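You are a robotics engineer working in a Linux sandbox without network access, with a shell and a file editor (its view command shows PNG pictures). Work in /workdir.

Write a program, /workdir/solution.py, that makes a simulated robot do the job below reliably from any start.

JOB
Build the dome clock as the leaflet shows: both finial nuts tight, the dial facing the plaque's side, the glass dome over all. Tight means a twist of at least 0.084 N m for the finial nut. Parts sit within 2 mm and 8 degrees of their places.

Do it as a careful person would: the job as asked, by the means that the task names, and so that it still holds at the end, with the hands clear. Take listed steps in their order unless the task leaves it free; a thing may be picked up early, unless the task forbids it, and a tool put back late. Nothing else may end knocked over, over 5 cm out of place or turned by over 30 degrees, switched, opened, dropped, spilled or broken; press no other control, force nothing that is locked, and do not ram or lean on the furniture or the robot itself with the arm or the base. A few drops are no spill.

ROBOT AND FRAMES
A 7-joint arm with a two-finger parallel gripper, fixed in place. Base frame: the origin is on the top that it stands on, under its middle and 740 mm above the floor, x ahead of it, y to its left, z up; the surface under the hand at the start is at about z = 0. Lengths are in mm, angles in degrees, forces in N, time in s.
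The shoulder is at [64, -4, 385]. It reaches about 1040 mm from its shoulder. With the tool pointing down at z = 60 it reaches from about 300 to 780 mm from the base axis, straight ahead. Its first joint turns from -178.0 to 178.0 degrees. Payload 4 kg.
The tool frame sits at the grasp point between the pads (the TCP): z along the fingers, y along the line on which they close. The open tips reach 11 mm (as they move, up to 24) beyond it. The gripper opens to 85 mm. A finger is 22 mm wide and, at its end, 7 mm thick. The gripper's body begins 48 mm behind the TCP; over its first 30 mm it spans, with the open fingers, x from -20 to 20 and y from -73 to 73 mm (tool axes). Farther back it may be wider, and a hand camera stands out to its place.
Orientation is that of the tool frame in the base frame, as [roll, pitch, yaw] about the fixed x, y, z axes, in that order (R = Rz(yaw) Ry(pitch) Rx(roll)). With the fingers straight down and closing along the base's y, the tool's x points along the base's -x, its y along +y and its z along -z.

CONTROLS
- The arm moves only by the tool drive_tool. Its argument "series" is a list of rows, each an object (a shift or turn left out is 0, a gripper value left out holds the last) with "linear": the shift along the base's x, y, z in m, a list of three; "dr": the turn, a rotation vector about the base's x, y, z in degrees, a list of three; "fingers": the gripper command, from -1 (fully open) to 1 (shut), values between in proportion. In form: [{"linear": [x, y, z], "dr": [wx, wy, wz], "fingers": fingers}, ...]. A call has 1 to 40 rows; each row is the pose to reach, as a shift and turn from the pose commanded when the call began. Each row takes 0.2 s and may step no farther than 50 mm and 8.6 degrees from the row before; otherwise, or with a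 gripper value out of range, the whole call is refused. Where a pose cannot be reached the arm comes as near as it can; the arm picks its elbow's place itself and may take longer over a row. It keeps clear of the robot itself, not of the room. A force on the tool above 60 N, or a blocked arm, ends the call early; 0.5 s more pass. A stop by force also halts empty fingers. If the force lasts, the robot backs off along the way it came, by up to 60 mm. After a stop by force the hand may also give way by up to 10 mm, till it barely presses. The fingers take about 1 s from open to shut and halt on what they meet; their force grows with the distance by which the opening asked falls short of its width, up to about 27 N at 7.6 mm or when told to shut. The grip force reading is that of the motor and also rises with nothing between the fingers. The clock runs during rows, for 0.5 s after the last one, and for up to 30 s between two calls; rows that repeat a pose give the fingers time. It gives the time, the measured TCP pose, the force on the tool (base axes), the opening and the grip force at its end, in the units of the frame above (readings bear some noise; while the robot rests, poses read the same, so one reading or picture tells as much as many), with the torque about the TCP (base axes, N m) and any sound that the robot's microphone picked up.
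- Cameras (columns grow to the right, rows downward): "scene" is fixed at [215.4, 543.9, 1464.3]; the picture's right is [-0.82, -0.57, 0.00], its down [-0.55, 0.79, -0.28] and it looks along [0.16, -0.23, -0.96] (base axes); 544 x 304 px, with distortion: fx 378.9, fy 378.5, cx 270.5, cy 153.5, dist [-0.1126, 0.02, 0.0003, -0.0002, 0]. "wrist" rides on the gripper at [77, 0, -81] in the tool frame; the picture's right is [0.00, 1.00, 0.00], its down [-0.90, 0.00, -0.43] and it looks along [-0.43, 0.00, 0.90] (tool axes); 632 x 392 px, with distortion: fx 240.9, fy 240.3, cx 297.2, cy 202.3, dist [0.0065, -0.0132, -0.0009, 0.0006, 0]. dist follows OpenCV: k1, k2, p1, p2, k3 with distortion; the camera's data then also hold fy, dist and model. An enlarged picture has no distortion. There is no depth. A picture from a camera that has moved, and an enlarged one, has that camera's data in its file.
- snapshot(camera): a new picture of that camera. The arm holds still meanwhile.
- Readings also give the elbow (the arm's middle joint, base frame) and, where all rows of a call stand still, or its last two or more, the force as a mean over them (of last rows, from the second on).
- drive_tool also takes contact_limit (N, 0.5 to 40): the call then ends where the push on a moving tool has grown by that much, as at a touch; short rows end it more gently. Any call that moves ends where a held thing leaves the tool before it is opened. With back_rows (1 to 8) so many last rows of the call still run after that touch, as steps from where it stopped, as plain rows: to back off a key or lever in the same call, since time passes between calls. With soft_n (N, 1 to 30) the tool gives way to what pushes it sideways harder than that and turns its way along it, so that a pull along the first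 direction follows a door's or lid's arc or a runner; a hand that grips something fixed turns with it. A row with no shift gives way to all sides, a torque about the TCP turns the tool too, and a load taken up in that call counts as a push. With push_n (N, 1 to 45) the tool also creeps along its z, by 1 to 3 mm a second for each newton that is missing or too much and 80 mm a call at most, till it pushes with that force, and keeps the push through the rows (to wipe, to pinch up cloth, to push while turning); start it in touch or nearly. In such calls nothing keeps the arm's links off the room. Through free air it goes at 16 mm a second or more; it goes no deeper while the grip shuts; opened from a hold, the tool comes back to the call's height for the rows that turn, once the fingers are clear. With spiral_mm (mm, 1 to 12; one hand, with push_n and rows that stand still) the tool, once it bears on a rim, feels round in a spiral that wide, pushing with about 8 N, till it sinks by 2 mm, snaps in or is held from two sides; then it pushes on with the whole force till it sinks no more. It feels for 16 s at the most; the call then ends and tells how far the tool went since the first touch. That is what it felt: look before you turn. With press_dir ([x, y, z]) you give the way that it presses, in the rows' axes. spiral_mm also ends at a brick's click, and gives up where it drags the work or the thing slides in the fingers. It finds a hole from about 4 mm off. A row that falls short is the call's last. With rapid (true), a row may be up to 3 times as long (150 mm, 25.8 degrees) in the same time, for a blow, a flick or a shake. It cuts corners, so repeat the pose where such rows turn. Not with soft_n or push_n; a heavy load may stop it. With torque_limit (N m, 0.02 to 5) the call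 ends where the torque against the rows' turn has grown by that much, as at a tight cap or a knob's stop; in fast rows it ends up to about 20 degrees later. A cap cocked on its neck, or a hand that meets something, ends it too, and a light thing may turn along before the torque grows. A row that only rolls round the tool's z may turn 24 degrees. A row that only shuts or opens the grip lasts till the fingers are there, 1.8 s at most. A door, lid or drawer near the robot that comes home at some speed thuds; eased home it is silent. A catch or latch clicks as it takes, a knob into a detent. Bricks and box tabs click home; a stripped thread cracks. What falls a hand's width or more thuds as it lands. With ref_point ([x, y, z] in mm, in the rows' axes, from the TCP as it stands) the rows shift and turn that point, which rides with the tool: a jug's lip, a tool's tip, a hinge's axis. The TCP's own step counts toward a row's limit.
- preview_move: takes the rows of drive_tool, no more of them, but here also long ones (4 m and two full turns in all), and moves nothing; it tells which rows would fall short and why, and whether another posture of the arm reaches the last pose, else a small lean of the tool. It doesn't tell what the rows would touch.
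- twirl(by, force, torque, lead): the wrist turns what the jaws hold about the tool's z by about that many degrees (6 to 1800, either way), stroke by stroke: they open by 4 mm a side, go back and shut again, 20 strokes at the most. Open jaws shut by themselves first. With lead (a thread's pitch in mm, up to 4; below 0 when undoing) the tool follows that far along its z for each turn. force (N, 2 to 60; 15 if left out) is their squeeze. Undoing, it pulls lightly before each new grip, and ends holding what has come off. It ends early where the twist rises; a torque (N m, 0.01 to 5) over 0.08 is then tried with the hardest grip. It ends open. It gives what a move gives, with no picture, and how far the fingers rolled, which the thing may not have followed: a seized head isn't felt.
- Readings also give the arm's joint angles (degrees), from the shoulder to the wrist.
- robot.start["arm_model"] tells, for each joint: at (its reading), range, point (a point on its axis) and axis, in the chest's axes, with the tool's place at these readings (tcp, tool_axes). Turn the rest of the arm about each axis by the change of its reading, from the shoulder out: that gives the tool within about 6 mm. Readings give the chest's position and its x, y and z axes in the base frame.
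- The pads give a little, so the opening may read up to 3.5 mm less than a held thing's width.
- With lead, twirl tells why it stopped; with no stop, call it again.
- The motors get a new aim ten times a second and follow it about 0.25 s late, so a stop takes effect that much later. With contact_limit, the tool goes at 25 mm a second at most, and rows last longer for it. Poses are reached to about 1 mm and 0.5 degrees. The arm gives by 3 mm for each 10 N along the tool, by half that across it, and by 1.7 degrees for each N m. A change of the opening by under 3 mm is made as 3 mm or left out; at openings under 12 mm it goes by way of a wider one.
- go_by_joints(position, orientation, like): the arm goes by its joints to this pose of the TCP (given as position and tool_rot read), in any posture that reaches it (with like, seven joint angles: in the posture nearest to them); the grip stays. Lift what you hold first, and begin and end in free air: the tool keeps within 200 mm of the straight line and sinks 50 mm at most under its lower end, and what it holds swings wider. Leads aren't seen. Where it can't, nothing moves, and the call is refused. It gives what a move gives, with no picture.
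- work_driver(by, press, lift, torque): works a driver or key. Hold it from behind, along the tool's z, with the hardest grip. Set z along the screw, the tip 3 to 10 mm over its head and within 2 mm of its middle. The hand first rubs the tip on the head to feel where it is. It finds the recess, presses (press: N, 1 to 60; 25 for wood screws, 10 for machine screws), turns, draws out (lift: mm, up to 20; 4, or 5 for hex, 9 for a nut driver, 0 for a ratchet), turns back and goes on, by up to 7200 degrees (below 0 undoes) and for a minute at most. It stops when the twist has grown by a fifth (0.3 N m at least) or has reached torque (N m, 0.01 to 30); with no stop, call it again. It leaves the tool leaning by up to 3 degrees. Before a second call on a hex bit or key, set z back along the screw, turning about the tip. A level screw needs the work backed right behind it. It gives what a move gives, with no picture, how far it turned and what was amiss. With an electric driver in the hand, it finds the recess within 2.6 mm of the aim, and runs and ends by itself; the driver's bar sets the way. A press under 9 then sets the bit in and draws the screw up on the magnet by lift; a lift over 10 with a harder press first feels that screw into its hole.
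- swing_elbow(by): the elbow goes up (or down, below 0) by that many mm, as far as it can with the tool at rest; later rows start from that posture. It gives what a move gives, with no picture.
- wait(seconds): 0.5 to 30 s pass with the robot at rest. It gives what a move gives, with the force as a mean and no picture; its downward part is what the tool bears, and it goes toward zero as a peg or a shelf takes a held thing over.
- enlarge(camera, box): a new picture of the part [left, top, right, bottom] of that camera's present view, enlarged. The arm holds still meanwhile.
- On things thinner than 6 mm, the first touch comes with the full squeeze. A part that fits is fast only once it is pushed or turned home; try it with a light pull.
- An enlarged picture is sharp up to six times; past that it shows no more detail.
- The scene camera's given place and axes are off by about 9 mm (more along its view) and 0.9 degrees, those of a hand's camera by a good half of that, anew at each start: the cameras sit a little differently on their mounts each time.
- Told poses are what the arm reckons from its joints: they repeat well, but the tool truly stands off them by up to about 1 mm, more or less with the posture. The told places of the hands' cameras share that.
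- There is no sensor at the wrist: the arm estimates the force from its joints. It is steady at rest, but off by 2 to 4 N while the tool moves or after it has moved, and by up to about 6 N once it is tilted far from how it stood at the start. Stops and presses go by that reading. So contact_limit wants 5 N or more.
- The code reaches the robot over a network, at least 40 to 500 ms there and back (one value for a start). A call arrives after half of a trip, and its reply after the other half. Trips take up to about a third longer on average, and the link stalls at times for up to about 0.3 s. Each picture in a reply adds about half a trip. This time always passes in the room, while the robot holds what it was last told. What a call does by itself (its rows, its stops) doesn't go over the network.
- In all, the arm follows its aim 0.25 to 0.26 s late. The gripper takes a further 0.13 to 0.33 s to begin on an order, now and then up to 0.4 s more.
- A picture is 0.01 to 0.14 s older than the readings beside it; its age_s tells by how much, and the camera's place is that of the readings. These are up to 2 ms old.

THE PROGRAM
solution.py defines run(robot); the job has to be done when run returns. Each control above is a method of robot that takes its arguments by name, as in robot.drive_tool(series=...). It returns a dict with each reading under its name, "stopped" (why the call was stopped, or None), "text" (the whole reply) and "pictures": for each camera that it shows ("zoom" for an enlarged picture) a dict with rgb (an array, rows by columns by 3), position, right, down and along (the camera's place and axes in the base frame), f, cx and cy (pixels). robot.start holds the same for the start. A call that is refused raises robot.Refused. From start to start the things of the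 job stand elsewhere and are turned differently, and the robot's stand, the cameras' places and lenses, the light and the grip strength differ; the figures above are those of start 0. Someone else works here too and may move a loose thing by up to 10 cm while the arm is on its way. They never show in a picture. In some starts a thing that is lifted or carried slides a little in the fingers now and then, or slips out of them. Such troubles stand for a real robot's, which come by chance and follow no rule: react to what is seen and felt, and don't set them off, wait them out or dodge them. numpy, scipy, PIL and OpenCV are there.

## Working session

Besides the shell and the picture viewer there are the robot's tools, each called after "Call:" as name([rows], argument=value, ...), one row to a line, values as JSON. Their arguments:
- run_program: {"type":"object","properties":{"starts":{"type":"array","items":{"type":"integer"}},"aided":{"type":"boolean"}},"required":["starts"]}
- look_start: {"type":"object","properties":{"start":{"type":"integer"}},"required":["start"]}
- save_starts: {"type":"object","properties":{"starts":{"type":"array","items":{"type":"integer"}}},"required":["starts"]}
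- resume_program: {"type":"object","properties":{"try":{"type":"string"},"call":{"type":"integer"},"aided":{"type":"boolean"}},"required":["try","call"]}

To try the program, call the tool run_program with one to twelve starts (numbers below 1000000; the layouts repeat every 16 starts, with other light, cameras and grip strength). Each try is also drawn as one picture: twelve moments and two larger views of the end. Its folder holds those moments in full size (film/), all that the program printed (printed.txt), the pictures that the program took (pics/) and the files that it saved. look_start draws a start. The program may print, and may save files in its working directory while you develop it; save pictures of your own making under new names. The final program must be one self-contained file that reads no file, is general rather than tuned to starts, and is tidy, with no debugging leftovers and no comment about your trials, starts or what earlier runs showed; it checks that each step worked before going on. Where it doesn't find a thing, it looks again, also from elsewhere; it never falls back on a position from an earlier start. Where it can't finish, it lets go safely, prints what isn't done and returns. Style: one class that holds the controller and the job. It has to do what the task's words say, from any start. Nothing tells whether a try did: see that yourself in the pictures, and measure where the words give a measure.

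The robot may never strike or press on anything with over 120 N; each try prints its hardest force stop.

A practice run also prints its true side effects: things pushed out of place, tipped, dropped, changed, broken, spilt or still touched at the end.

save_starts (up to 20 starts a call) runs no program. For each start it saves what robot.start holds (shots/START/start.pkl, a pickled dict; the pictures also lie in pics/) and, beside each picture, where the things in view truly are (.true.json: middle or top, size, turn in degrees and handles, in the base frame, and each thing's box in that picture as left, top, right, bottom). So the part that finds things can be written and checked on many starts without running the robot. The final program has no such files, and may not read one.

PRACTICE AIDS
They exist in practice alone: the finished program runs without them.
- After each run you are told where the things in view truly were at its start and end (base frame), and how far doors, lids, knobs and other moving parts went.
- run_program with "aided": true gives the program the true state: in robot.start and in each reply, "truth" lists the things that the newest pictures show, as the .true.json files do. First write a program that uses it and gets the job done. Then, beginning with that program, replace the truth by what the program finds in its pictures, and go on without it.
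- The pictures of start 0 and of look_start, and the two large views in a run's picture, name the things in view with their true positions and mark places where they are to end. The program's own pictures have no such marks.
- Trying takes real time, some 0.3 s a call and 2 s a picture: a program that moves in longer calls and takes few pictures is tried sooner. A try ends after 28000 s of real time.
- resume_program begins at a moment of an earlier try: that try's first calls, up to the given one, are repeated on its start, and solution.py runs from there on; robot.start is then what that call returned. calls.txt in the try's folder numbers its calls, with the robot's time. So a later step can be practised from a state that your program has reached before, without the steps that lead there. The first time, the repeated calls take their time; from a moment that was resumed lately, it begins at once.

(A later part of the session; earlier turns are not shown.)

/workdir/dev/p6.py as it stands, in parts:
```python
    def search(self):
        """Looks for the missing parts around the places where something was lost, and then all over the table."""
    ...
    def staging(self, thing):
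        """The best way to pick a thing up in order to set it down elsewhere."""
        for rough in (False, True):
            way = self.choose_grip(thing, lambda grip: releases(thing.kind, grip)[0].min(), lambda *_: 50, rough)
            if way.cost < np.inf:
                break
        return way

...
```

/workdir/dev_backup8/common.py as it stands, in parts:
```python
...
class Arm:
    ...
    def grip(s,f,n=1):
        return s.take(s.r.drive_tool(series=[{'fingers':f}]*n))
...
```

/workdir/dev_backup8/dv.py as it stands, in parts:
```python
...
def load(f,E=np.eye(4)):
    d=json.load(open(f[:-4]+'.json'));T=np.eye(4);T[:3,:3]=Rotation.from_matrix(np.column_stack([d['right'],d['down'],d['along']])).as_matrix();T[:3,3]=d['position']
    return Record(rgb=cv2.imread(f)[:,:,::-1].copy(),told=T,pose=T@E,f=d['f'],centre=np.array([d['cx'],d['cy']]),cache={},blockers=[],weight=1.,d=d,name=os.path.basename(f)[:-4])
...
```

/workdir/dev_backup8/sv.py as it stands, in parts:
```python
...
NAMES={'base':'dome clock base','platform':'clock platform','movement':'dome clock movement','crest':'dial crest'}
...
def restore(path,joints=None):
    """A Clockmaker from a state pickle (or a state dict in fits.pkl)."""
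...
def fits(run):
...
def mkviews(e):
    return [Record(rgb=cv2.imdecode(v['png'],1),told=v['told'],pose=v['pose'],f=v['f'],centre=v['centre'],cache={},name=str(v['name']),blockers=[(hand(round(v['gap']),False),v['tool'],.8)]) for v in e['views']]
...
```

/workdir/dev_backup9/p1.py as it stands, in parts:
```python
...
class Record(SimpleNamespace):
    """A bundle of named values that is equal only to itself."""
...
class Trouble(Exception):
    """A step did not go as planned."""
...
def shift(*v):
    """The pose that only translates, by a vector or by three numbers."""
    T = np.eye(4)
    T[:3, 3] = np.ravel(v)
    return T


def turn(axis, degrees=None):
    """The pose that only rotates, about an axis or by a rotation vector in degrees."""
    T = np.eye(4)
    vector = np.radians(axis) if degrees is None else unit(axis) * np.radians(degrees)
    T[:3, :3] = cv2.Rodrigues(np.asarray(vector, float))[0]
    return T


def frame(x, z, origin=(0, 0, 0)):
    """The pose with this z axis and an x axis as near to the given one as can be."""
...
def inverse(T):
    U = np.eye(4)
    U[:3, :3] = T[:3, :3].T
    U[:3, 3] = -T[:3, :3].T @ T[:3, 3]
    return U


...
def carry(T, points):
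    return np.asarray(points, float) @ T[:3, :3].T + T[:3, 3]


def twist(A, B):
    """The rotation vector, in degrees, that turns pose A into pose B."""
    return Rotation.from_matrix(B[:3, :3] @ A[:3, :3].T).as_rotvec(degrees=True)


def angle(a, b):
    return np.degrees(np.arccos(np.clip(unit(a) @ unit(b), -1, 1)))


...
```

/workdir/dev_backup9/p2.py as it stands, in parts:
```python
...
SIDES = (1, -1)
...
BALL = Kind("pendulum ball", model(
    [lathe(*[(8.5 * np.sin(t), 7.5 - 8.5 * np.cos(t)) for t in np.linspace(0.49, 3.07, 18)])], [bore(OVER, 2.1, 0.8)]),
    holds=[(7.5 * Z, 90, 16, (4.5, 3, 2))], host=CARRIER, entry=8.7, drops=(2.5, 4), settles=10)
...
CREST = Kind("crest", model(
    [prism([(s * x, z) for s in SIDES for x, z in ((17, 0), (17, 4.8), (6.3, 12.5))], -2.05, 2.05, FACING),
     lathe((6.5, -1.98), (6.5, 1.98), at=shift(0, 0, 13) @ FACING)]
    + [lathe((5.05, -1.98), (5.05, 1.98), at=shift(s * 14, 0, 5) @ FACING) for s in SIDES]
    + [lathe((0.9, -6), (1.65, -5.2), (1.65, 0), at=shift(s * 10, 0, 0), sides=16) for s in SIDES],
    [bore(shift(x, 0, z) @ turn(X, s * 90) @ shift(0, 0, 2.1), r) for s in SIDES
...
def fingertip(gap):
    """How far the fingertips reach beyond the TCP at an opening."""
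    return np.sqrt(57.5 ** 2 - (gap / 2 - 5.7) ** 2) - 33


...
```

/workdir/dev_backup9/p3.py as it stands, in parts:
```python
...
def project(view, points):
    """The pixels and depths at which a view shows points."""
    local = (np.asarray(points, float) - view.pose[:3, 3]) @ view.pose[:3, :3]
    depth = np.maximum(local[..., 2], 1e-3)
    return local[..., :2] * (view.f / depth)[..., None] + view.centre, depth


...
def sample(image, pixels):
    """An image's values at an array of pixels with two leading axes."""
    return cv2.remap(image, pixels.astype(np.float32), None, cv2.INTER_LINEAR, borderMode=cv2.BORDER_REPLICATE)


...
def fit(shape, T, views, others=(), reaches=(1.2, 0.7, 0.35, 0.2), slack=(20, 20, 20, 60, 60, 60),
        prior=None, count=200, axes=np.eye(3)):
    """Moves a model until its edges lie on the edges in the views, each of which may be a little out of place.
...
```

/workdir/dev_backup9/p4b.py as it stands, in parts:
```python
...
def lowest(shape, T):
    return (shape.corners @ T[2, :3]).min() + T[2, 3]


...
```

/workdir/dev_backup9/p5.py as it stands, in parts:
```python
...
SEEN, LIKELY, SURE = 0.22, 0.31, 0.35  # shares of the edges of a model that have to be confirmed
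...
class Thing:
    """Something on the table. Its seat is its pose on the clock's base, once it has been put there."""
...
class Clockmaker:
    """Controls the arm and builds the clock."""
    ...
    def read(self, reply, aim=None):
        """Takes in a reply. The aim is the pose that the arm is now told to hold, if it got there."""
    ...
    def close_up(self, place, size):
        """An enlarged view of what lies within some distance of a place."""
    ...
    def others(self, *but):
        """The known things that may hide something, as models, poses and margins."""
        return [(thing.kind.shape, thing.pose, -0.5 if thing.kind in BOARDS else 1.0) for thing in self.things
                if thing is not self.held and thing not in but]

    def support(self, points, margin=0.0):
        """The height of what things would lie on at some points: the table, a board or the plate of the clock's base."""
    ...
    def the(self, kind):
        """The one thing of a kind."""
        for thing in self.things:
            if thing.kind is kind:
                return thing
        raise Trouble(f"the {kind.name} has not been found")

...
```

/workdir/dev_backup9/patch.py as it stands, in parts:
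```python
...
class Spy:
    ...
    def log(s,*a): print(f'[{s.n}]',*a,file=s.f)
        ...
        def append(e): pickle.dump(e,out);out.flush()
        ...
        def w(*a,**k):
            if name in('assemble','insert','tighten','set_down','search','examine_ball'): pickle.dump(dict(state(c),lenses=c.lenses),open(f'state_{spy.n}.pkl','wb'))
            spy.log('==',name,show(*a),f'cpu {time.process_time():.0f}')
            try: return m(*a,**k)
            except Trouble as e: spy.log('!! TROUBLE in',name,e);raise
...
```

```bash
cd /workdir; cat > dev/t99.py <<'P'
exec(open('/workdir/dev/sv.py').read())
from multiprocessing import Pool
import sys
S=CREST.shape;keep=np.abs((S.b-S.a)[:,1])>3.5
ENDS=Record(**{k:(v[keep] if k in('a','b','left','right','sharp','owner') else v) for k,v in vars(S).items()})
OFF=[(0,0,0),(1.5,0,0),(-1.5,0,0),(3,0,0),(-3,0,0),(0,-2,0),(0,-4,0),(0,2,0),(0,0,8),(0,0,-8)]
SX,SZ,ST,CNT=map(float,sys.argv[1:5]) if len(sys.argv)>4 else (1,3,3,60)
def ends(c,v,expected):
    R=[fit(ENDS,expected@shift(0,0,z),[v],c.others(),(.8,.5,.3,.2),(SX,.01,SZ,.01,ST,.01),expected,count=int(CNT),axes=c.tool[:3,:3]) for z in (0,-1.5,1.5,-3,3,-4.5,4.5,-6)]
    return max(R,key=lambda r:r[2]),R
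def job(d):
    run=d.split('/')[-1];out=[]
    L=[e for e in fits(run) if e['who']=='settle' and e['kind']=='crest' and e['state']['gap']<10]
    for e in L[:3]:
        c=restore(e['state'],1);v=mkviews(e)[0]
        h0=inverse(c.tool)@e['pose'];row=[]
        for x,z,t in OFF:
            piv=shift(Z*(fingertip(c.grip.width)-4))
            b,R=ends(c,v,c.tool@piv@shift(x,0,z)@turn(Y,t)@inverse(piv)@h0)
            h=inverse(c.tool)@b[0];dd=(h-h0)[:3,3];row.append((dd[0],dd[2],twist(h0,h)[1],b[1],b[2]))
        out.append((run,e['n'],row))
    return out
if __name__=='__main__':
    A=[]
    print(' '*18,' '.join(f'{str(o):>13}' for o in OFF))
    with Pool(2) as p:
        for o in p.imap(job,sorted(glob.glob('/workdir/runs/035_start*'))):
            for run,n,row in o:
                if len(sys.argv)<6: print(run[-3:],f'{n:5d}',f'{row[0][3]:.2f}/{row[0][4]:3.1f}',' '.join(f'{a:4.1f},{b:4.1f},{t:3.0f}' for a,b,t,_,_ in row))
                if run[-3:] not in('205','206','201'): A.append(row)
    A=np.array(A);print('mean |x|',np.nanmean(np.abs(A[...,0]),0),'\n|x|>1',np.mean(~(np.abs(A[...,0])<1),0),'\n|z|>1',np.mean(~(np.abs(A[...,1])<1),0),'\n|tilt|>5',np.mean(np.abs(A[...,2])>5,0))
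P
time OMP_NUM_THREADS=1 python3 dev/t99.py
```

```text
                       (0, 0, 0)   (1.5, 0, 0)  (-1.5, 0, 0)     (3, 0, 0)    (-3, 0, 0)    (0, -2, 0)    (0, -4, 0)     (0, 2, 0)     (0, 0, 8)    (0, 0, -8)
195  1183 0.89/7.2  0.5,-0.7,  0  0.8,-1.0,  1 -1.3, 3.2,  1  1.1,-1.4,  1 -2.8, 2.7,  2 -0.6, 1.7,  1  0.6,-0.8,  1  0.5,-0.6,  0  1.7, 1.9, 11 -1.7, 2.3, -3
195  1187 0.73/9.1  0.5,-0.6,  1  0.7,-0.9,  1 -1.5, 3.4,  1  1.0,-1.3,  1 -1.7, 3.7,  1  0.6,-0.7,  1  0.6,-0.8,  1  0.5,-0.6,  1  1.2,-0.2,  6 -0.9,-1.4, -8
195  1190 0.56/6.6 -0.2, 0.3,  0  0.1,-0.2,  0 -0.5, 0.6,  0  1.3,-1.6,  2 -3.8, 4.2, -0 -0.2, 0.2,  0 -0.2, 0.2,  0 -0.3, 0.4,  0  0.9, 0.4,  6 -1.5,-0.6, -8
196  1412 0.78/8.6  0.5,-0.7,  1  1.7,-2.4,  2 -0.8, 1.1, -1  2.3,-3.2,  3 -2.3, 4.6,  1  0.7,-0.9,  1  0.7,-0.9,  1 -0.1, 0.1, -0  2.1,-2.8,  3 -0.9,-1.3, -8
196  1416 0.87/9.6  0.7,-1.0,  1  1.1,-1.4,  1 -1.7, 4.4,  3  2.0,-2.7,  3 -2.2, 5.2,  2  0.9,-1.2,  1  0.9,-1.3,  1  0.3,-0.4,  0  1.6,-0.3,  8 -1.7, 2.2, -3
196  1419 0.83/9.2  0.6,-0.7,  1  1.0,-1.4,  1 -1.5, 4.1,  3  2.2,-3.1,  3 -2.4, 5.4,  2  0.8,-1.0,  1  0.9,-1.2,  1 -0.9, 2.2,  1  1.7,-0.3,  8 -1.7, 2.2, -3
197  1927 0.81/6.6  0.3,-0.4,  0  0.5,-0.6,  0 -0.0, 0.1, -0  1.7,-2.0,  0 -3.0, 3.3, -0  0.4,-0.5,  0  0.4,-0.5,  0  0.3,-0.3,  0  1.9, 1.9, 12 -1.8, 2.5, -3
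197  1931 0.69/9.2 -0.5, 2.3,  3  0.4,-0.5,  0 -1.3, 3.4,  2  1.1,-2.2, -1 -1.7, 3.9,  2  0.2,-0.3,  0  0.2, 1.3,  4 -1.0, 3.0,  3  1.1, 0.1,  6 -0.4,-0.3, -3
197  1934 0.63/8.4 -0.6, 2.4,  3  0.3,-0.3,  0 -1.5, 3.6,  2  1.0,-1.3,  1 -1.7, 4.0,  2  0.4,-3.6,  1  0.5,-3.6,  1 -1.1, 3.1,  2  1.0, 0.3,  6 -1.0,-0.8, -7
198  1284 0.68/5.1  0.0,-0.0,  0  1.5,-2.0,  2 -1.0, 3.3,  3  2.1,-2.9,  3 -2.5, 2.5,  2  0.5,-0.7,  1  1.0,-1.4,  2 -0.9, 0.2,  5  1.5,-0.1,  7 -1.4,-0.2, -8
198  1287 0.74/7.6  1.2,-1.6,  2  1.8,-2.5,  3 -2.4, 2.4,  2  1.9,-2.7,  3 -2.6, 2.7,  2  1.5,-2.1,  2  1.7,-2.4,  3 -0.9, 0.4,  4  1.3,-0.3,  6 -1.8, 2.5, -3
198  1290 0.60/6.2 -0.0, 0.7,  1  1.6,-2.3,  2 -1.2, 3.2,  2  2.0,-2.8,  3 -2.2, 5.5,  2  0.3, 0.1,  1  1.3,-1.9,  2 -0.1, 1.1,  2  1.2,-0.3,  5 -1.9, 2.5, -3
199  1442 0.69/8.7 -1.6,-0.3, -9  1.2,-2.0, -2 -0.5, 0.1, -1  3.3,-6.4,  0 -3.3, 2.9, -9 -1.6,-0.4, -9 -1.2,-0.8, -9 -1.7,-0.2, -9  1.6, 0.6,  8 -1.8,-0.2, -9
199  1446 0.77/8.2  0.3,-0.1,  1  1.0,-0.8,  3 -1.1, 0.8, -2  1.9,-1.6,  4 -3.0, 1.0, -8  0.3,-0.1,  1  0.4,-0.3,  1  0.2,-0.0,  1  1.4, 0.9,  7 -1.2,-1.4, -5
199  1449 0.72/7.7  0.4,-0.3,  1  1.2,-1.0,  2 -0.7, 1.6, -2  1.6,-5.8, -4 -2.3, 3.7, -1  0.5,-2.8, -1  0.6,-3.0, -1  0.2,-0.1,  0  1.3, 0.9,  7 -0.8,-2.5, -7
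200  1371 0.80/10.6  1.0,-1.4,  1  1.2,-1.7,  2 -2.7, 2.6,  2  2.6,-2.9,  1 -2.9, 2.9,  1  0.4,-0.5,  0  1.1,-1.5,  2  0.9,-1.2,  1  1.4, 2.1,  7 -0.4,-2.2, -8
200  1374 0.87/7.7  0.4,-0.5,  0  0.6,-0.7,  0 -0.9, 3.2,  3  0.9,-1.0,  0 -1.4, 3.8,  3  0.5,-0.5,  0 -0.5, 2.7,  3 -0.7, 3.0,  3  1.4, 0.0,  7 -1.8, 2.5, -4
200  1377 0.56/7.0  0.6,-0.9,  1 -0.3,-2.1,  1 -1.8, 1.5,  3  2.7,-2.9,  0 -2.3, 2.1,  2 -0.5,-2.0,  0 -0.4,-2.1,  0 -0.5,-1.9,  1  1.0, 0.5,  7 -1.4, 2.0, -4
201  1387 0.72/9.6 -0.2, 0.3, -0  2.5,-2.5,  0 -0.4, 0.4, -0  2.8,-2.8,  0 -0.6, 0.7, -1 -0.2, 0.2, -0 -0.1, 0.2, -0 -0.2, 0.3, -0  0.9, 0.7,  7 -1.6,-0.6, -9
201  1390 0.71/9.4  0.3,-0.3,  0  0.5,-0.6,  0  0.1,-0.2,  0  0.7,-0.9,  1 -2.5, 2.6, -0  0.3,-0.4,  0  0.3,-0.4,  0  0.3,-0.3,  0  2.5,-0.1, 12 -1.1,-1.1, -9
201  1393 0.74/9.8  0.3,-0.4,  0  0.4,-0.5,  0  0.1,-0.2,  0  0.6,-0.7,  1 -2.8, 2.8, -0  0.3,-0.4,  0  0.3,-0.4,  0  0.3,-0.4,  0  2.5,-0.2, 12 -1.1,-1.1, -8
202  1541 0.95/7.7  0.2,-0.2,  0  0.3,-0.4,  0 -0.9, 2.6,  2  0.7,-0.9,  1 -2.3, 5.5,  2  0.2,-0.2,  0  0.2,-0.3,  0  0.1,-0.2,  0  1.2,-0.2,  5 -0.1, 0.1, -0
202  1546 0.74/9.3  0.5,-0.4,  1  0.6,-0.5,  1 -1.0, 3.3,  3  3.0,-1.4,  3 -1.4, 3.8,  2  0.5,-0.3,  1  0.5,-0.4,  1  0.4,-0.3,  1  1.3,-0.0,  7 -1.9, 2.8, -3
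202  1549 0.42/5.3 -0.7, 2.7,  3  0.4,-0.5,  0 -1.5, 3.7,  2  1.2,-1.4,  1 -1.1, 2.6,  5  0.9, 0.3,  6  0.0,-0.0,  0 -1.0, 3.1,  2  1.1, 0.1,  6 -1.4,-0.6, -8
203  1304 0.81/10.2  0.1,-0.1,  0  0.5,-0.7,  1 -0.2, 0.3, -0  2.8,-3.0,  0 -2.7, 5.5,  2  0.2,-0.2,  0  0.2,-0.3,  0  0.0,-0.0, -0  1.2, 0.4,  8 -1.2,-0.9, -8
203  1307 0.67/8.4  0.2,-0.2,  0  0.5,-0.6,  1 -0.1, 0.1, -0  1.2,-1.5,  1 -1.7, 1.8, -0  0.2,-0.2,  0  0.3,-0.3,  0  0.1,-0.1,  0  1.3, 0.4,  8 -1.4,-1.4,-11
203  1310 0.77/9.6  0.3,-0.4,  0  0.6,-0.7,  1  0.1,-0.1,  0  1.3,-1.6,  2 -1.9, 2.4, -3  0.4,-0.5,  1  0.4,-0.5,  1  0.3,-0.4,  0  1.6, 1.6, 10 -1.0,-1.2, -8
204  1696 0.83/7.3  0.7,-1.0,  1  0.8,-1.2,  1 -1.6, 1.4,  3  1.1,-1.5,  1 -1.9, 1.8,  3 -0.9, 0.4,  4  0.5, 0.9,  5 -0.3, 2.4,  4  1.8,-0.7,  7 -0.4,-2.1, -7
204  1700 0.72/9.0  0.9,-1.9,  5  1.2, 0.8,  5 -1.1, 1.0,  2  1.7, 0.2,  5 -2.1, 2.5,  0  1.0,-2.0,  5  1.1,-2.1,  5 -1.6, 1.8,  1  1.1,-2.1,  5 -0.9,-3.4, -8
204  1703 0.68/8.6  0.9,-1.8,  4  1.1,-2.1,  5 -2.0, 2.5, -0  3.6,-5.1,  5 -2.9, 6.0,  4  0.3,-2.3,  0  1.0,-2.0,  5  0.7,-1.6,  4  1.1,-2.0,  5 -0.9,-2.7, -7
205  1424 0.69/8.1 -0.5,-3.7, -1 -0.3,-3.9, -1 -0.7,-3.5, -1  2.6, 1.3,  2 -1.1,-3.0, -2 -0.4,-3.7, -1 -0.4,-3.7, -1 -0.5,-3.6, -1  1.6,-3.4, 10 -1.4,-3.8, -6
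205  1427 0.39/4.6  0.2,-2.4, -1  2.3,-6.3, -1 -2.8,-1.3, -1  2.0,-4.5,  1 -3.1,-0.9, -2  0.3,-2.6, -1  0.4,-2.7, -1 -0.4, 0.3,  1  0.6,-2.5, 10 -1.2, 2.4, -9
205  1430 0.60/7.0 -1.6,-2.5, -1  1.2,-1.6,  2 -2.3,-1.8, -1  1.8,-2.2,  2 -2.5,-1.6, -1 -1.4,-2.8, -1 -1.2,-2.9, -1 -0.2, 0.2,  0  1.1,-3.1, 10 -1.7,-1.2,-10
206  1793 0.62/8.6 -1.0,-1.3,  1 -0.2,-2.3,  1 -1.3,-1.0,  1  3.8, 4.7,  4 -1.7,-0.5,  0 -1.0,-1.4,  1 -0.8,-1.6,  1 -1.1,-1.2,  1  0.8,-3.8,  4 -2.3,-2.3, -8
206  1796 0.49/6.1  0.0,-3.8,  3  1.0,-4.2, -0 -1.8,-1.2,  0  2.6,-3.1,  3 -2.8,-0.0, -1 -1.4,-1.6, -0 -0.8,-2.6,  2 -0.4, 2.8,  2  0.9,-4.9,  5 -0.9,-2.1, -1
206  1799 0.75/10.5 -1.8,-1.6,  0  1.1,-4.6, -1 -1.9,-1.4, -0  2.9,-1.3,  1 -2.8,-0.2, -1 -1.1,-2.5,  1 -0.6,-3.2,  2 -0.1,-3.3, -1  0.7,-5.0,  4 -0.7,-2.5, -2
mean |x| [0.54 0.86 1.14 1.83 2.29 0.56 0.65 0.57 1.37 1.24] 
|x|>1 [0.11 0.44 0.59 0.93 1.   0.07 0.26 0.11 0.89 0.67] 
|z|>1 [0.26 0.44 0.74 0.93 0.96 0.33 0.48 0.41 0.26 0.7 ] 
|tilt|>5 [0.04 0.   0.   0.   0.11 0.11 0.07 0.04 0.93 0.59]
real	0m13.609s
user	0m25.803s
sys	0m0.520s
```

```bash
cd /workdir; OMP_NUM_THREADS=1 python3 dev/t99.py 0.2 5 0.3 60 | awk '{print}' | cut -c1-20,21-33,90-135 | tail -42;  OMP_NUM_THREADS=1 python3 dev/t99.py 0.2 5 0.3 60 q;  OMP_NUM_THREADS=1 python3 dev/t99.py 0.2 5 0.3 150 q
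```

```text
                       (0, 0, 0)    (0, -2, 0)    (0, -4, 0)     (0, 2, 0)     
195  1183 0.76/5.6  0.0,-0.0, -0  0.0,-0.1, -0  0.0,-0.1, -0  0.0,-0.0, -0  1.4
195  1187 0.42/5.2 -0.0,-3.0,  0 -0.0,-3.0,  0  0.0,-3.0,  0 -0.0,-3.0,  0  1.4
195  1190 0.43/5.4 -0.0,-2.8,  0  0.0,-2.8,  0  0.0,-2.8,  0 -0.0,-2.8,  0  1.3
196  1412 0.71/5.3  0.0,-0.0, -0  0.0,-0.0, -0  0.0,-0.0, -0  0.0,-0.0, -0  1.4
196  1416 0.77/5.7 -0.0, 0.0,  0  0.0,-0.0,  0  0.0,-0.0,  0 -0.0, 0.0,  0  1.4
196  1419 0.75/5.5  0.0, 0.0, -0  0.0,-0.0, -0  0.0,-0.0, -0 -0.0, 0.0, -0  1.4
197  1927 0.77/6.3  0.0,-0.0, -0  0.0,-0.0, -0  0.0,-0.0, -0  0.0,-0.0, -0  1.4
197  1931 0.86/7.6  0.0,-0.1,  0  0.0,-0.1,  0  0.0,-0.1,  0  0.0,-0.1,  0  1.4
197  1934 0.82/7.3  0.0,-0.0,  0  0.0,-0.0,  0  0.0,-0.0,  0  0.0,-0.0,  0  1.3
198  1284 0.72/4.8 -0.0, 0.0, -0  0.0, 0.0, -0  0.0, 0.0,  0 -0.0, 0.1, -0  1.4
198  1287 0.62/4.1  0.0, 0.0,  0  0.0, 0.0,  0  0.0,-0.0,  0 -0.0, 0.0,  0  1.4
198  1290 0.57/3.8  0.0,-0.0,  0  0.0,-0.0,  0  0.0,-0.0,  0 -0.0,-0.0,  0  1.4
199  1442 0.74/7.9  0.0,-0.3, -0  0.0,-0.3, -0  0.0,-0.3, -0  0.0,-0.3, -0  1.3
199  1446 0.73/7.8 -0.0,-0.0,  0 -0.0,-0.0,  0 -0.0,-0.1,  0 -0.0,-0.0,  0  1.3
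199  1449 0.67/7.2  0.0,-0.1, -0  0.0,-0.1, -0  0.0,-1.3, -0  0.0,-0.0,  0  1.3
200  1371 0.74/7.1  0.0,-0.1,  0  0.0,-0.1,  0  0.0,-0.1,  0  0.0,-0.0,  0  1.3
200  1374 0.78/6.9  0.0,-0.1, -0  0.0,-0.1, -0  0.1,-0.1, -0  0.0,-0.0, -0  1.4
200  1377 0.70/6.2 -0.0, 0.0, -0 -0.0, 0.0, -0 -0.0, 0.0, -0 -0.0, 0.0, -0  1.4
201  1387 0.71/9.5 -0.0, 0.1, -0 -0.0, 0.1, -0 -0.0, 0.1, -0 -0.0, 0.1, -0  1.4
201  1390 0.67/8.9  0.1,-0.1,  0  0.1,-0.1,  0  0.1,-0.1,  0  0.1,-0.1,  0  1.4
201  1393 0.71/9.4  0.1,-0.1,  0  0.1,-0.1,  0  0.1,-0.1,  0  0.1,-0.1,  0  1.4
202  1541 0.94/7.7  0.0,-0.1,  0  0.0,-0.1,  0  0.1,-0.1,  0  0.0,-0.0,  0  1.4
202  1546 0.71/5.8  0.1,-0.1,  0  0.1,-0.1,  0  0.1,-0.1,  0  0.0,-0.1,  0  1.4
202  1549 0.55/4.9 -0.0, 0.0,  0 -0.0, 0.0,  0 -0.0, 0.0,  0 -0.0, 0.0,  0  1.4
203  1304 0.81/10.1  0.0,-0.0, -0  0.0,-0.0, -0  0.0,-0.0,  0  0.0,-0.0, -0  1.
203  1307 0.65/8.1  0.0,-0.0,  0  0.0,-0.0,  0  0.0,-0.0,  0  0.0,-0.0,  0  1.3
203  1310 0.72/9.0  0.0,-0.0,  0  0.0,-0.0,  0  0.0,-0.1,  0  0.0,-0.0,  0  1.3
204  1696 0.62/5.5  0.0,-0.0, -0  0.0,-0.0, -0  0.0,-0.1, -0  0.0,-0.0, -0  1.4
204  1700 0.56/4.9  0.0,-2.3, -0  0.0,-2.3, -0  0.0,-2.3, -0  0.0,-2.3,  0  1.4
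204  1703 0.62/5.5  0.0,-1.9,  0 -0.0,-1.9,  0  0.0,-2.0,  0 -0.0,-1.9,  0  1.4
205  1424 0.54/6.0 -0.0,-3.9,  0 -0.0,-3.9, -0 -0.0,-3.9, -0 -0.0,-3.9,  0  1.4
205  1427 0.35/4.1 -0.0,-5.5,  0 -0.0,-5.6, -0 -0.0,-5.7, -0 -0.0, 4.3, -0  1.4
205  1430 0.42/4.9  0.0,-0.0,  0  0.0,-0.0, -0  0.0,-0.0, -0  0.0,-0.0, -0  1.4
206  1793 0.34/3.3  0.0, 3.3,  0  0.0,-7.7,  0  0.0,-7.7,  0  0.0, 3.3,  0  1.3
206  1796 0.42/5.6  0.0,-4.9,  0  0.0,-4.9,  0  0.0,-8.2, -0 -0.0,-3.1, -0  1.3
206  1799 0.67/8.8  0.0,-5.1, -0  0.0,-5.1, -0  0.1,-5.1, -0 -0.0,-3.2, -0  1.3
mean |x| [0.02 1.5  1.5  2.99 2.9
|x|>1 [0. 1. 1. 1. 1. 0. 0. 0. 1.
|z|>1 [0.15 0.96 0.81 1.   1.   0
|tilt|>5 [0. 0. 0. 0. 0. 0. 0. 0.
                       (0, 0, 0)   (1.5, 0, 0)  (-1.5, 0, 0)     (3, 0, 0)    (-3, 0, 0)    (0, -2, 0)    (0, -4, 0)     (0, 2, 0)     (0, 0, 8)    (0, 0, -8)
mean |x| [0.02 1.5  1.5  2.99 2.99 0.02 0.02 0.02 1.37 1.36] 
|x|>1 [0. 1. 1. 1. 1. 0. 0. 0. 1. 1.] 
|z|>1 [0.15 0.96 0.81 1.   1.   0.15 0.19 0.15 0.22 0.19] 
|tilt|>5 [0. 0. 0. 0. 0. 0. 0. 0. 1. 1.]
                       (0, 0, 0)   (1.5, 0, 0)  (-1.5, 0, 0)     (3, 0, 0)    (-3, 0, 0)    (0, -2, 0)    (0, -4, 0)     (0, 2, 0)     (0, 0, 8)    (0, 0, -8)
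mean |x| [0.02 1.5  1.5  2.99 2.99 0.02 0.02 0.02 1.37 1.36] 
|x|>1 [0. 1. 1. 1. 1. 0. 0. 0. 1. 1.] 
|z|>1 [0.11 0.96 0.78 1.   1.   0.11 0.11 0.11 0.3  0.07] 
|tilt|>5 [0. 0. 0. 0. 0. 0. 0. 0. 1. 1.]
```

```bash
cd /workdir; cat > dev/t100.py <<'P'
exec(open('/workdir/dev/sv.py').read())
# collect chains of in-hand views with truth
out=[]
for d in sorted(glob.glob('/workdir/runs/0[23]*_start*')):
    run=d.split('/')[-1]
    if int(run[:3])<26: continue
    try: L=fits(run)
    except Exception: continue
    chain=None;lastheld=None
    for e in L:
        if e['state']['held'] is None: chain=None;continue
        if e['who']!='settle' or not e['truth']: continue
        if chain and chain[-1]['n']==e['n']: continue
        k=KN[e['kind']];m=carry(e['prior'],k.shape.middle)
        tr=[x for x in e['truth'] if x['name']==NAMES.get(k.name,k.name) and np.linalg.norm(x['centre']-m)<20]
        e=dict(e,truth=min(tr,key=lambda x:np.linalg.norm(x['centre']-m)) if tr else None,run=run)
        if chain is None or chain[-1]['kind']!=e['kind']: chain=[];out.append(chain)
        chain.append(e)
print(len(out),sum(map(len,out)),sum(e['truth'] is not None for c in out for e in c))
pickle.dump(out,open('/workdir/dev/chains.pkl','wb'))
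import collections
print(collections.Counter(c[0]['kind'] for c in out for e in c if e['truth']))
print(collections.Counter(c[0]['run'][:3] for c in out))
print([e['truth'] for c in out for e in c if e['truth'] and e['kind']=='crest'][:1])
P
python3 dev/t100.py; ls -la dev/chains.pkl; df -h /workdir | tail -1
```

```text
1056 2296 2140
Counter({'pendulum ball': 646, 'fluted column': 238, 'column plinth': 231, 'finial nut': 198, 'movement': 171, 'pendulum carrier': 140, 'glass dome': 137, 'crest': 135, 'platform': 123, 'guard cup': 121})
Counter({'031': 302, '030': 270, '027': 194, '026': 181, '028': 100, '029': 7, '032': 2})
[{'name': 'dial crest', 'centre': [387.0, -95.0, 50.0], 'size': [38.0, 4.0, 26.0], 'yaw': -135.0, 'tilt': 0, 'foot_top_z': [37.0, 63.0]}]
-rw-r--r-- 1 agent agent 765306475 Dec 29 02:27 dev/chains.pkl
/dev/vda        252G   24G   58G  29% /
```

```bash
cd /workdir; cat > dev/t101.py <<'P'
exec(open('/workdir/dev/sv.py').read())
from multiprocessing import Pool
import sys
exec(open('/workdir/dev/var.py').read())
CH=pickle.load(open('/workdir/dev/chains.pkl','rb'))
if len(sys.argv)>2: CH=[c for c in CH if any(w in c[0]['kind'] for w in sys.argv[2].split(','))]
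f=globals()[sys.argv[1]] if sys.argv[1]!='now' else Clockmaker.sight_held
C=restore(CH[0][0]['state'],1)
def job(i):
    out=[];hold=None;c=C
    for e in CH[i]:
        s=e['state'];c.tool=s['tool'];c.things=[Thing(KN[n],T) for n,T,_,_ in s['things']];c.held=c.things[s['held']];c.grip=Record(**s['grip'])
        if hold is not None: c.grip.hold=hold
        v=mkviews(e)[0];c.close_up=lambda *a:v;ok=True
        try: f(c)
        except Trouble: ok=False
        hold=c.grip.hold;k=c.held.kind
        if e['truth']:
            T=c.tool@hold;err=(carry(T,k.shape.middle)-e['truth']['centre'])
            out.append((e['run'],e['n'],k.name,ok,*(err@frame(np.cross(c.tool[:3,1],-Z),-Z)[:3,:3]),angle(T[:3,2],Z)-e['truth']['tilt'],e['truth']['tilt'],c.grip.width,len(out)))
    return out
if __name__=='__main__':
    with Pool(2) as p: A=[r for o in p.imap(job,range(len(CH)),8) for r in o]
    pickle.dump(A,open(f'/workdir/dev/res_{sys.argv[1]}.pkl','wb'))
    for k in KN:
        B=np.array([r[3:10] for r in A if r[2]==k and r[8]<20 and r[10]>0],float)
        if len(B):
            e=B[:,1:4]-np.median(B[:,1:4],0)
            print(f"{k:17s} n {len(B):4d} unseen {np.sum(B[:,0]==0):3d} bias {np.median(B[:,1:4],0)} rms {np.sqrt(np.mean(np.minimum(e**2,25),0))} |x|>1.3 {np.sum(np.abs(e[:,0])>1.3):3d} >2 {np.sum(np.abs(e[:,0])>2):3d} |z|>2 {np.sum(np.abs(e[:,2])>2):3d} tilt>4 {np.sum(np.abs(B[:,4])>4)*(k!=BALL.name)}")
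P
touch dev/var.py; time OMP_NUM_THREADS=1 python3 dev/t101.py now
```

```text
guard cup         n   70 unseen   0 bias [-0.57  0.54  0.03] rms [0.6  0.66 0.63] |x|>1.3   3 >2   0 |z|>2   2 tilt>4 0
pendulum carrier  n   72 unseen   0 bias [-0.11  0.45 -0.28] rms [0.56 0.64 0.53] |x|>1.3   1 >2   0 |z|>2   0 tilt>4 0
pendulum ball     n  282 unseen   0 bias [-0.59  0.33  0.22] rms [0.7  0.57 0.58] |x|>1.3  24 >2   2 |z|>2   7 tilt>4 0
column plinth     n  156 unseen   0 bias [-0.07  0.3  -0.36] rms [0.64 0.63 0.63] |x|>1.3   5 >2   1 |z|>2   4 tilt>4 0
fluted column     n  142 unseen   0 bias [-0.09  0.34  0.14] rms [0.83 0.53 0.41] |x|>1.3  13 >2   3 |z|>2   0 tilt>4 0
platform          n   66 unseen   0 bias [-0.26  0.29  0.09] rms [0.44 0.63 0.54] |x|>1.3   0 >2   0 |z|>2   1 tilt>4 0
finial nut        n  107 unseen   0 bias [-0.26  0.36 -0.12] rms [0.61 0.5  0.95] |x|>1.3   3 >2   0 |z|>2   4 tilt>4 0
movement          n   78 unseen   0 bias [ 0.2   0.28 -0.46] rms [0.73 0.42 0.61] |x|>1.3   5 >2   2 |z|>2   0 tilt>4 0
crest             n   86 unseen   0 bias [-0.54  0.3   0.01] rms [0.53 0.7  0.58] |x|>1.3   0 >2   0 |z|>2   2 tilt>4 0
glass dome        n   98 unseen   0 bias [-0.06 -0.   -0.28] rms [0.59 0.59 0.68] |x|>1.3   2 >2   0 |z|>2   0 tilt>4 0
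real	1m1.188s
user	1m57.248s
sys	0m0.940s
```

```bash
cd /workdir; cat > dev/var.py <<'P'
S=CREST.shape;keep=np.abs((S.b-S.a)[:,1])>3.5
ENDS=Record(**{k:(v[keep] if k in('a','b','left','right','sharp','owner') else v) for k,v in vars(S).items()})
def make(sx,sxw,own,crest=True,ratio=1.3,sz=0.7):
  def sight_held(self):
        kind = self.held.kind
        view = self.close_up(0,0)
        expected = self.tool @ self.grip.hold
        pitch = 0.01 if kind is BALL else 1.0
        axes=frame(np.cross(self.tool[:3,1],-Z),-Z)[:3,:3]
        edgewise=crest and kind is CREST and self.grip.width<10
        if edgewise:
            R=[fit(ENDS,shift(-Z*z)@expected,[view],self.others(),(.8,.5,.3,.2),(.2,.01,5,.01,.3,.01),expected,axes=axes) for z in (0,1.5,-1.5,3,-3,4.5,6)]
            b=max(R,key=lambda r:r[2])
            expected=(b if b[2]>ratio*R[0][2] else R[0])[0]
        def settle(T, play):
            return fit(kind.shape, T, [view], self.others(), np.geomspace(0.6 + play / 3, 0.2, 5),
                       (sx if play<1 else sxw, 0.6, sz if play<1 else play, 0.5 * pitch, 4 * play * pitch, 0.5 * pitch), T if own else expected, axes=axes)
        pose, share, length = settle(expected, 0.7)
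        slid = np.linalg.norm(pose[:3, 3] - expected[:3, 3]) > 1.5
        if (slid or share < 0.4) and not edgewise:
            pivot = self.tool @ shift(Z * (fingertip(self.grip.width) - 4))
            starts = [pivot @ shift(x, 0, z) @ turn(Y, tilt) @ inverse(pivot) @ expected
                      for x, z, tilt in product((0, 4, -4), (0, 4, -4, 8), (0,) if kind is BALL else (0, 12, -12))]
            rival = max((settle(T, 5) for T in starts), key=lambda result: result[1] * result[2])
            if slid or share < max(SEEN, rival[1] / 1.2):
                pose, share, length = rival
        if share < SEEN or length < 5:
            raise Trouble(f"the {kind.name} is not seen in the fingers")
        self.grip.hold = inverse(self.tool) @ pose
        return view
  return sight_held
v1=make(.3,1,False)
v2=make(.2,.5,False)
v3=make(.4,1,False,sz=1.2)
P
for v in v1 v2 v3; do echo $v; OMP_NUM_THREADS=1 python3 dev/t101.py $v; done
```

```text
v1
guard cup         n   70 unseen   0 bias [-0.5   0.54 -0.  ] rms [0.63 0.66 0.66] |x|>1.3   4 >2   0 |z|>2   2 tilt>4 0
pendulum carrier  n   72 unseen   0 bias [-0.08  0.44 -0.26] rms [0.62 0.64 0.57] |x|>1.3   3 >2   1 |z|>2   0 tilt>4 0
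pendulum ball     n  282 unseen   0 bias [-0.63  0.33  0.25] rms [0.69 0.57 0.57] |x|>1.3  21 >2   3 |z|>2   5 tilt>4 0
column plinth     n  156 unseen   0 bias [-0.03  0.31 -0.37] rms [0.67 0.63 0.63] |x|>1.3   6 >2   1 |z|>2   4 tilt>4 0
fluted column     n  142 unseen   0 bias [-0.11  0.34  0.13] rms [0.85 0.53 0.48] |x|>1.3  12 >2   3 |z|>2   0 tilt>4 0
platform          n   66 unseen   0 bias [-0.14  0.29 -0.13] rms [0.45 0.63 0.59] |x|>1.3   0 >2   0 |z|>2   1 tilt>4 0
finial nut        n  107 unseen   0 bias [-0.26  0.36 -0.18] rms [0.62 0.5  0.93] |x|>1.3   2 >2   0 |z|>2   4 tilt>4 0
movement          n   78 unseen   0 bias [ 0.2   0.24 -0.48] rms [0.73 0.43 0.58] |x|>1.3   5 >2   2 |z|>2   0 tilt>4 0
crest             n   86 unseen   0 bias [-0.37  0.29 -0.3 ] rms [0.53 0.74 1.71] |x|>1.3   1 >2   0 |z|>2  15 tilt>4 0
glass dome        n   98 unseen   0 bias [-0.18  0.01 -0.11] rms [0.68 0.67 0.67] |x|>1.3   7 >2   1 |z|>2   0 tilt>4 0
v2
guard cup         n   70 unseen   0 bias [-0.47  0.54 -0.02] rms [0.65 0.66 0.7 ] |x|>1.3   5 >2   0 |z|>2   2 tilt>4 0
pendulum carrier  n   72 unseen   0 bias [-0.08  0.44 -0.3 ] rms [0.66 0.63 0.62] |x|>1.3   3 >2   1 |z|>2   0 tilt>4 0
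pendulum ball     n  282 unseen   0 bias [-0.63  0.33  0.23] rms [0.7  0.57 0.58] |x|>1.3  21 >2   3 |z|>2   5 tilt>4 0
column plinth     n  156 unseen   0 bias [ 0.01  0.31 -0.36] rms [0.7  0.63 0.65] |x|>1.3   7 >2   2 |z|>2   4 tilt>4 0
fluted column     n  142 unseen   0 bias [-0.1   0.33  0.12] rms [0.86 0.53 0.51] |x|>1.3  14 >2   3 |z|>2   0 tilt>4 0
platform          n   66 unseen   0 bias [-0.05  0.28 -0.22] rms [0.79 0.63 0.77] |x|>1.3   2 >2   2 |z|>2   4 tilt>4 0
finial nut        n  107 unseen   0 bias [-0.27  0.37 -0.19] rms [0.63 0.5  0.93] |x|>1.3   3 >2   1 |z|>2   4 tilt>4 0
movement          n   78 unseen   0 bias [ 0.26  0.21 -0.52] rms [0.72 0.43 0.59] |x|>1.3   6 >2   2 |z|>2   0 tilt>4 0
crest             n   86 unseen   0 bias [-0.37  0.29 -0.3 ] rms [0.53 0.73 1.78] |x|>1.3   1 >2   0 |z|>2  16 tilt>4 0
glass dome        n   98 unseen   0 bias [-0.29  0.01 -0.02] rms [1.   0.67 0.64] |x|>1.3  11 >2   4 |z|>2   0 tilt>4 0
v3
guard cup         n   70 unseen   0 bias [-0.53  0.54  0.  ] rms [0.61 0.66 0.65] |x|>1.3   4 >2   0 |z|>2   2 tilt>4 0
pendulum carrier  n   72 unseen   0 bias [-0.1   0.46 -0.23] rms [0.62 0.64 0.59] |x|>1.3   3 >2   1 |z|>2   0 tilt>4 0
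pendulum ball     n  282 unseen   0 bias [-0.59  0.33  0.21] rms [0.7  0.57 0.57] |x|>1.3  22 >2   3 |z|>2   7 tilt>4 0
column plinth     n  156 unseen   0 bias [-0.08  0.31 -0.37] rms [0.68 0.63 0.65] |x|>1.3   6 >2   2 |z|>2   4 tilt>4 0
fluted column     n  142 unseen   0 bias [-0.09  0.34  0.11] rms [0.86 0.53 0.53] |x|>1.3  13 >2   4 |z|>2   0 tilt>4 0
platform          n   66 unseen   0 bias [-0.25  0.29  0.05] rms [0.45 0.63 0.57] |x|>1.3   0 >2   0 |z|>2   2 tilt>4 0
finial nut        n  107 unseen   0 bias [-0.29  0.37 -0.14] rms [0.61 0.5  0.93] |x|>1.3   2 >2   0 |z|>2   4 tilt>4 0
movement          n   78 unseen   0 bias [ 0.21  0.27 -0.48] rms [0.72 0.42 0.6 ] |x|>1.3   6 >2   2 |z|>2   0 tilt>4 0
crest             n   86 unseen   0 bias [-0.33  0.29 -0.36] rms [0.53 0.73 1.7 ] |x|>1.3   1 >2   0 |z|>2  15 tilt>4 0
glass dome        n   98 unseen   0 bias [-0.12  0.02 -0.31] rms [0.82 0.67 0.69] |x|>1.3   7 >2   2 |z|>2   0 tilt>4 0
```

```bash
cd /workdir; rm dev/chains.pkl; dev/lg 035_start206 1860 1910 'recog|==|L7|g 1[0-9] ' 150 | head -20; cat > dev/t102.py <<'P'
exec(open('/workdir/dev/sv.py').read())
c=restore('/workdir/runs/035_start206/state_1908.pkl');t=c.the(CREST)
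print(t.pose,lowest(CREST.shape,t.pose),c.support(t.pose[:3,3]))
for dz in (0,.5,1,1.5):
    u=Thing(CREST,shift(Z*dz)@t.pose);c.things[c.things.index(t)]=u;w=c.staging(u);c.things[c.things.index(u)]=t
    print(dz,w.cost,w.cost<np.inf and (w.grip.pitch,w.grip.width))
P
python3 dev/t102.py; grep -n "def recognise" -B2 -A28 dev/p4.py | cut -d- -f2- | cut -c1-160;  grep -n "^def rest" -A22 dev/p4.py | cut -c1-160
```

```text
[1860] == set_down cpu 260
[1885] recognise [1877 1881 1885] None
[1885] == search cpu 263
[1908] recognise [1900 1904 1908] crest [394.76 281.04 0.87] tilt 90 share 0.47
[1908] == assemble crest cpu 267
[1908] == make_room cpu 268
[1908] == recover cpu 268
[1908] == assemble crest cpu 268
[1908] == make_room cpu 269
[1908] == recover cpu 269
[1908] == assemble crest cpu 269
[1908] == make_room cpu 270
[1908] == recover cpu 270
[1908] == assemble crest cpu 270
[1908] == make_room cpu 271
[1908] == recover cpu 271
[1908] == assemble crest cpu 271
[1908] == make_room cpu 272
[1908] == recover cpu 272
[1908] == assemble crest cpu 272
[[  0.95  -0.     0.32 392.61]
 [ -0.32   0.     0.95 274.64]
 [ -0.    -1.     0.     0.87]
 [  0.     0.     0.     1.  ]] -1.1771924772429463 0.0
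0 inf False
0.5 inf False
1 253.6227327980659 (90, 38.0)
1.5 253.2317415012853 (90, 38.0)


248:def recognise(guesses, hints, views, others):
    """The kind, the pose and the share of edges seen of the thing that fits best, out of some guesses and hints."""
    guesses = sorted(guesses, key=lambda guess: -guess[0])[:60]
    dice = np.random.default_rng(0)

    def judge(kind, T):
        slack = (6, 6, 0.2, 0.1, 0.1, 20) if abs(T[2, 2]) > 0.9998 else (6, 6, 3, 20, 20, 20)
        T, share, length = fit(kind.shape, T, views, others, np.geomspace(1 + kind.shape.radius / 12, 0.3, 5), slack, count=120)
        return Record(merit=length * (1 - CHANCE / max(share, 0.01)), kind=kind, pose=T, share=share)

    def varied(result, change):
        middle = shift(result.kind.shape.hulls[0].middle)
        return max(result, judge(result.kind, result.pose @ middle @ change @ inverse(middle)), key=lambda r: r.merit)

    results = [judge(kind, T) for score, kind, T in guesses if score > 0.7 * guesses[0][0]] + [judge(*hint) for hint in hints]
    for _ in range(6 if results else 0):
        results = sorted(results, key=lambda r: -r.merit)[:6]
        for axis in (X, Y, Z):
            results[0] = varied(results[0], turn(axis, 180))
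        if results[0].share > 0.55:
            break
        results = [varied(r, shift(dice.normal(0, r.kind.shape.radius / 20, 3)) @ turn(dice.normal(0, 7, 3))) for r in results]
    return max(results, key=lambda r: r.merit, default=None)
```

```bash
cd /workdir; cat > dev/t103.py <<'P'
exec(open('/workdir/dev/sv.py').read())
for d in sorted(glob.glob('/workdir/runs/035_start*')):
  run=d.split('/')[-1]
  L=[e for e in fits(run) if e['who']=='settle' and e['kind']=='crest' and e['state']['gap']<10]
  out=[]
  for e in L[1:3]:
    v=mkviews(e)[0];s=e['state'];g=s['gap']
    for sd in SIDES:
        p=carry(s['tool'],[[10.9,sd*(g/2+4.5),fingertip(g)-3.5+k] for k in np.arange(-6,8,.05)])
        px=project(v,p)[0];im=cv2.GaussianBlur(v.rgb.astype('f4').mean(2),(0,0),1);pr=sample(im,px[None])[0]
        gr=np.abs(np.gradient(pr));out.append(np.arange(-6,8,.05)[gr.argmax()])
  print(run,np.round(out,2),g)
P
python3 dev/t103.py; grep -E "STOP" runs/035_start206/log.txt | cut -c1-150 | head
```

```text
035_start195 [-0.5  -0.3  -4.85 -0.3 ] 4.0
035_start196 [-0.1  -0.15 -0.1  -0.15] 4.1
035_start197 [ 0.1  -0.15  0.1  -0.1 ] 4.0
035_start198 [-0.65 -0.35 -0.6  -0.25] 3.9
035_start199 [-0.1  -0.15 -0.1  -0.1 ] 4.0
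035_start200 [-0.35 -0.25 -0.35 -0.2 ] 4.0
035_start201 [-0.   -0.15 -0.1  -0.1 ] 3.9
035_start202 [-0.1  -0.15 -0.1  -0.15] 4.0
035_start203 [-0.35 -0.1  -0.35 -0.15] 4.1
035_start204 [-0.35  1.5  -0.35 -0.1 ] 3.8
035_start205 [-0.05 -0.15 -0.05 -0.15] 4.1
035_start206 [-0.05 -0.3  -0.85 -0.15] 4.1
[665]  . go_by 0  [485.5, 213.1, 92.2] [-179.7, -0.2, 37.7] F [1.3, -1.3, -0.5] g 0.0 q [26, 48, 0, 101, -1, 32, 12] t 1188.5 STOP the held thing left
[1221]  . drive 1  [841.9, 240.9, 32.7] [180.0, -19.9, 20.1] F [0.0, 0.8, 1.4] g 0.0 q [16, 84, -1, 27, 0, 50, 4] t 2241.3 STOP stopped in row 1: the 
[1392]  . drive 24 {'contact_limit': 7} [528.0, 85.3, 134.6] [179.8, -2.6, -30.2] F [0.0, 0.1, -0.7] g 11.6 q [12, 42, 1, 102, 2, 34, -43] t 2574.5 ST
[1393]  . drive 17 {'contact_limit': 7} [527.7, 85.1, 132.8] [179.8, -2.6, -30.2] F [-0.2, 0.5, -0.8] g 11.6 q [12, 42, 1, 102, 2, 34, -43] t 2575.8 S
[1481]  . drive 13  [442.1, 221.2, 37.2] [-180.0, -68.2, 99.6] F [-1.1, -0.6, -0.1] g 0.0 q [-8, 79, 0, 97, 110, -69, -4] t 2704.4 STOP stopped in row
[1600]  . twirl 0 {'by': 150, 'force': 20, 'torque': 0.125, 'lead': 0.8} [529.3, 86.0, 115.8] [179.7, 0.4, 21.0] F [0.8, -0.2, -0.8] g 21.6 q [8, 45, 
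[1602]  . twirl 0 {'by': 150, 'force': 20, 'torque': 0.125, 'lead': 0.8} [527.8, 84.1, 115.4] [-179.7, 0.3, 53.4] F [-0.1, 0.6, -0.6] g 21.6 q [2, 46,
[1625]  . go_by 0  [392.0, 271.6, 107.6] [-177.7, 7.7, 120.4] F [1.5, -0.1, 0.0] g 0.0 q [40, 44, -6, 106, 19, 35, 60] t 3144.0 STOP the held thing le
[1741]  . twirl 0 {'by': 150, 'force': 20, 'torque': 0.125, 'lead': 0.8} [604.0, 108.5, 115.7] [179.9, -0.1, 32.9] F [0.5, 0.9, -0.1] g 21.9 q [7, 52,
[1743]  . twirl 0 {'by': 150, 'force': 20, 'torque': 0.125, 'lead': 0.8} [603.8, 104.0, 115.5] [-179.8, 0.0, 79.5] F [0.4, 0.7, 0.5] g 21.6 q [0, 54, 
```

```bash
cd /workdir; cat > dev/t104.py <<'P'
exec(open('/workdir/dev/sv.py').read())
import re
for d in sorted(glob.glob('/workdir/runs/03[015]_start*')):
  run=d.split('/')[-1]
  m=re.search(r'FINGERS \[(.*?)\]',open(d+'/log.txt').read())
  if not m: continue
  L=fits(run)
  z=[e['pose'][2,3] for e in L if e['who']=='refit' and e['kind']=='base' and e['share']>.45 and e['pose'] is not None][3:]
  R=[lowest(KN[e['kind']].shape,e['pose']) for e in L if e['who']=='recognise' and e['pose'] is not None and e['kind'] in('pendulum ball','finial nut','pendulum carrier','movement','column plinth','guard cup') and angle(e['pose'][:3,2],Z)>2]
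  R=[r if r<5 else r-9 for r in R]
  if z: print(run,'fingers',m[1].split()[2],'base',np.median(z).round(2),np.std(z).round(2),'loose',np.median(R).round(2),len(R),'sum',(np.median(z)+float(m[1].split()[2])).round(2))
P
python3 dev/t104.py
```

```text
030_start145 fingers 0.93 base -0.31 0.18 loose -0.87 39 sum 0.62
030_start146 fingers -1.46 base -0.02 0.12 loose -2.09 22 sum -1.48
030_start148 fingers 0.22 base 0.51 0.22 loose -0.39 4 sum 0.73
030_start149 fingers 0.14 base 0.16 0.12 loose -0.41 12 sum 0.3
030_start153 fingers 0.43 base 0.43 0.12 loose -0.09 10 sum 0.86
030_start155 fingers -0.29 base 1.39 0.15 loose 1.15 10 sum 1.1
030_start156 fingers -0.08 base 0.09 0.19 loose -0.43 12 sum 0.01
030_start158 fingers -0.55 base 0.82 0.12 loose 0.19 7 sum 0.27
031_start160 fingers -0.38 base 0.72 0.18 loose 0.2 7 sum 0.34
031_start161 fingers 0.18 base 0.3 0.11 loose -0.1 3 sum 0.48
031_start162 fingers 0.23 base 0.64 0.18 loose -0.21 5 sum 0.87
031_start163 fingers -1.31 base 0.63 0.16 loose 0.17 4 sum -0.68
031_start164 fingers -0.14 base 0.37 0.17 loose -0.03 6 sum 0.23
031_start165 fingers -0.78 base 1.01 0.14 loose 0.27 12 sum 0.23
031_start166 fingers 0.05 base 0.41 0.15 loose -0.52 4 sum 0.46
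031_start167 fingers 0.31 base 0.98 0.2 loose 0.46 4 sum 1.29
031_start168 fingers 0.51 base 0.67 0.15 loose -0.23 7 sum 1.18
031_start169 fingers 0.23 base 0.47 0.15 loose -0.11 9 sum 0.7
031_start170 fingers 0.11 base 0.45 0.16 loose 0.06 3 sum 0.56
031_start173 fingers 0.02 base 0.58 0.11 loose 0.07 4 sum 0.6
035_start195 fingers 0.09 base 0.8 0.14 loose 0.06 5 sum 0.89
035_start196 fingers 0.22 base 0.27 0.14 loose -0.71 11 sum 0.49
035_start197 fingers 0.21 base 0.44 0.14 loose -0.07 6 sum 0.65
035_start198 fingers 0.56 base -0.09 0.19 loose -0.55 4 sum 0.47
035_start199 fingers 0.06 base 0.41 0.17 loose -0.02 3 sum 0.47
035_start200 fingers 0.16 base 0.46 0.12 loose -0.23 3 sum 0.62
035_start201 fingers -0.15 base 0.6 0.15 loose -0.14 15 sum 0.45
035_start202 fingers 0.19 base 0.46 0.15 loose 0.02 4 sum 0.65
035_start203 fingers 0.18 base 0.59 0.17 loose -0.21 9 sum 0.77
035_start204 fingers -0.14 base 0.3 0.12 loose 0.08 5 sum 0.16
035_start205 fingers 0.91 base 0.47 0.15 loose -0.23 5 sum 1.38
035_start206 fingers 1.91 base -1.6 0.21 loose -1.94 9 sum 0.31
```

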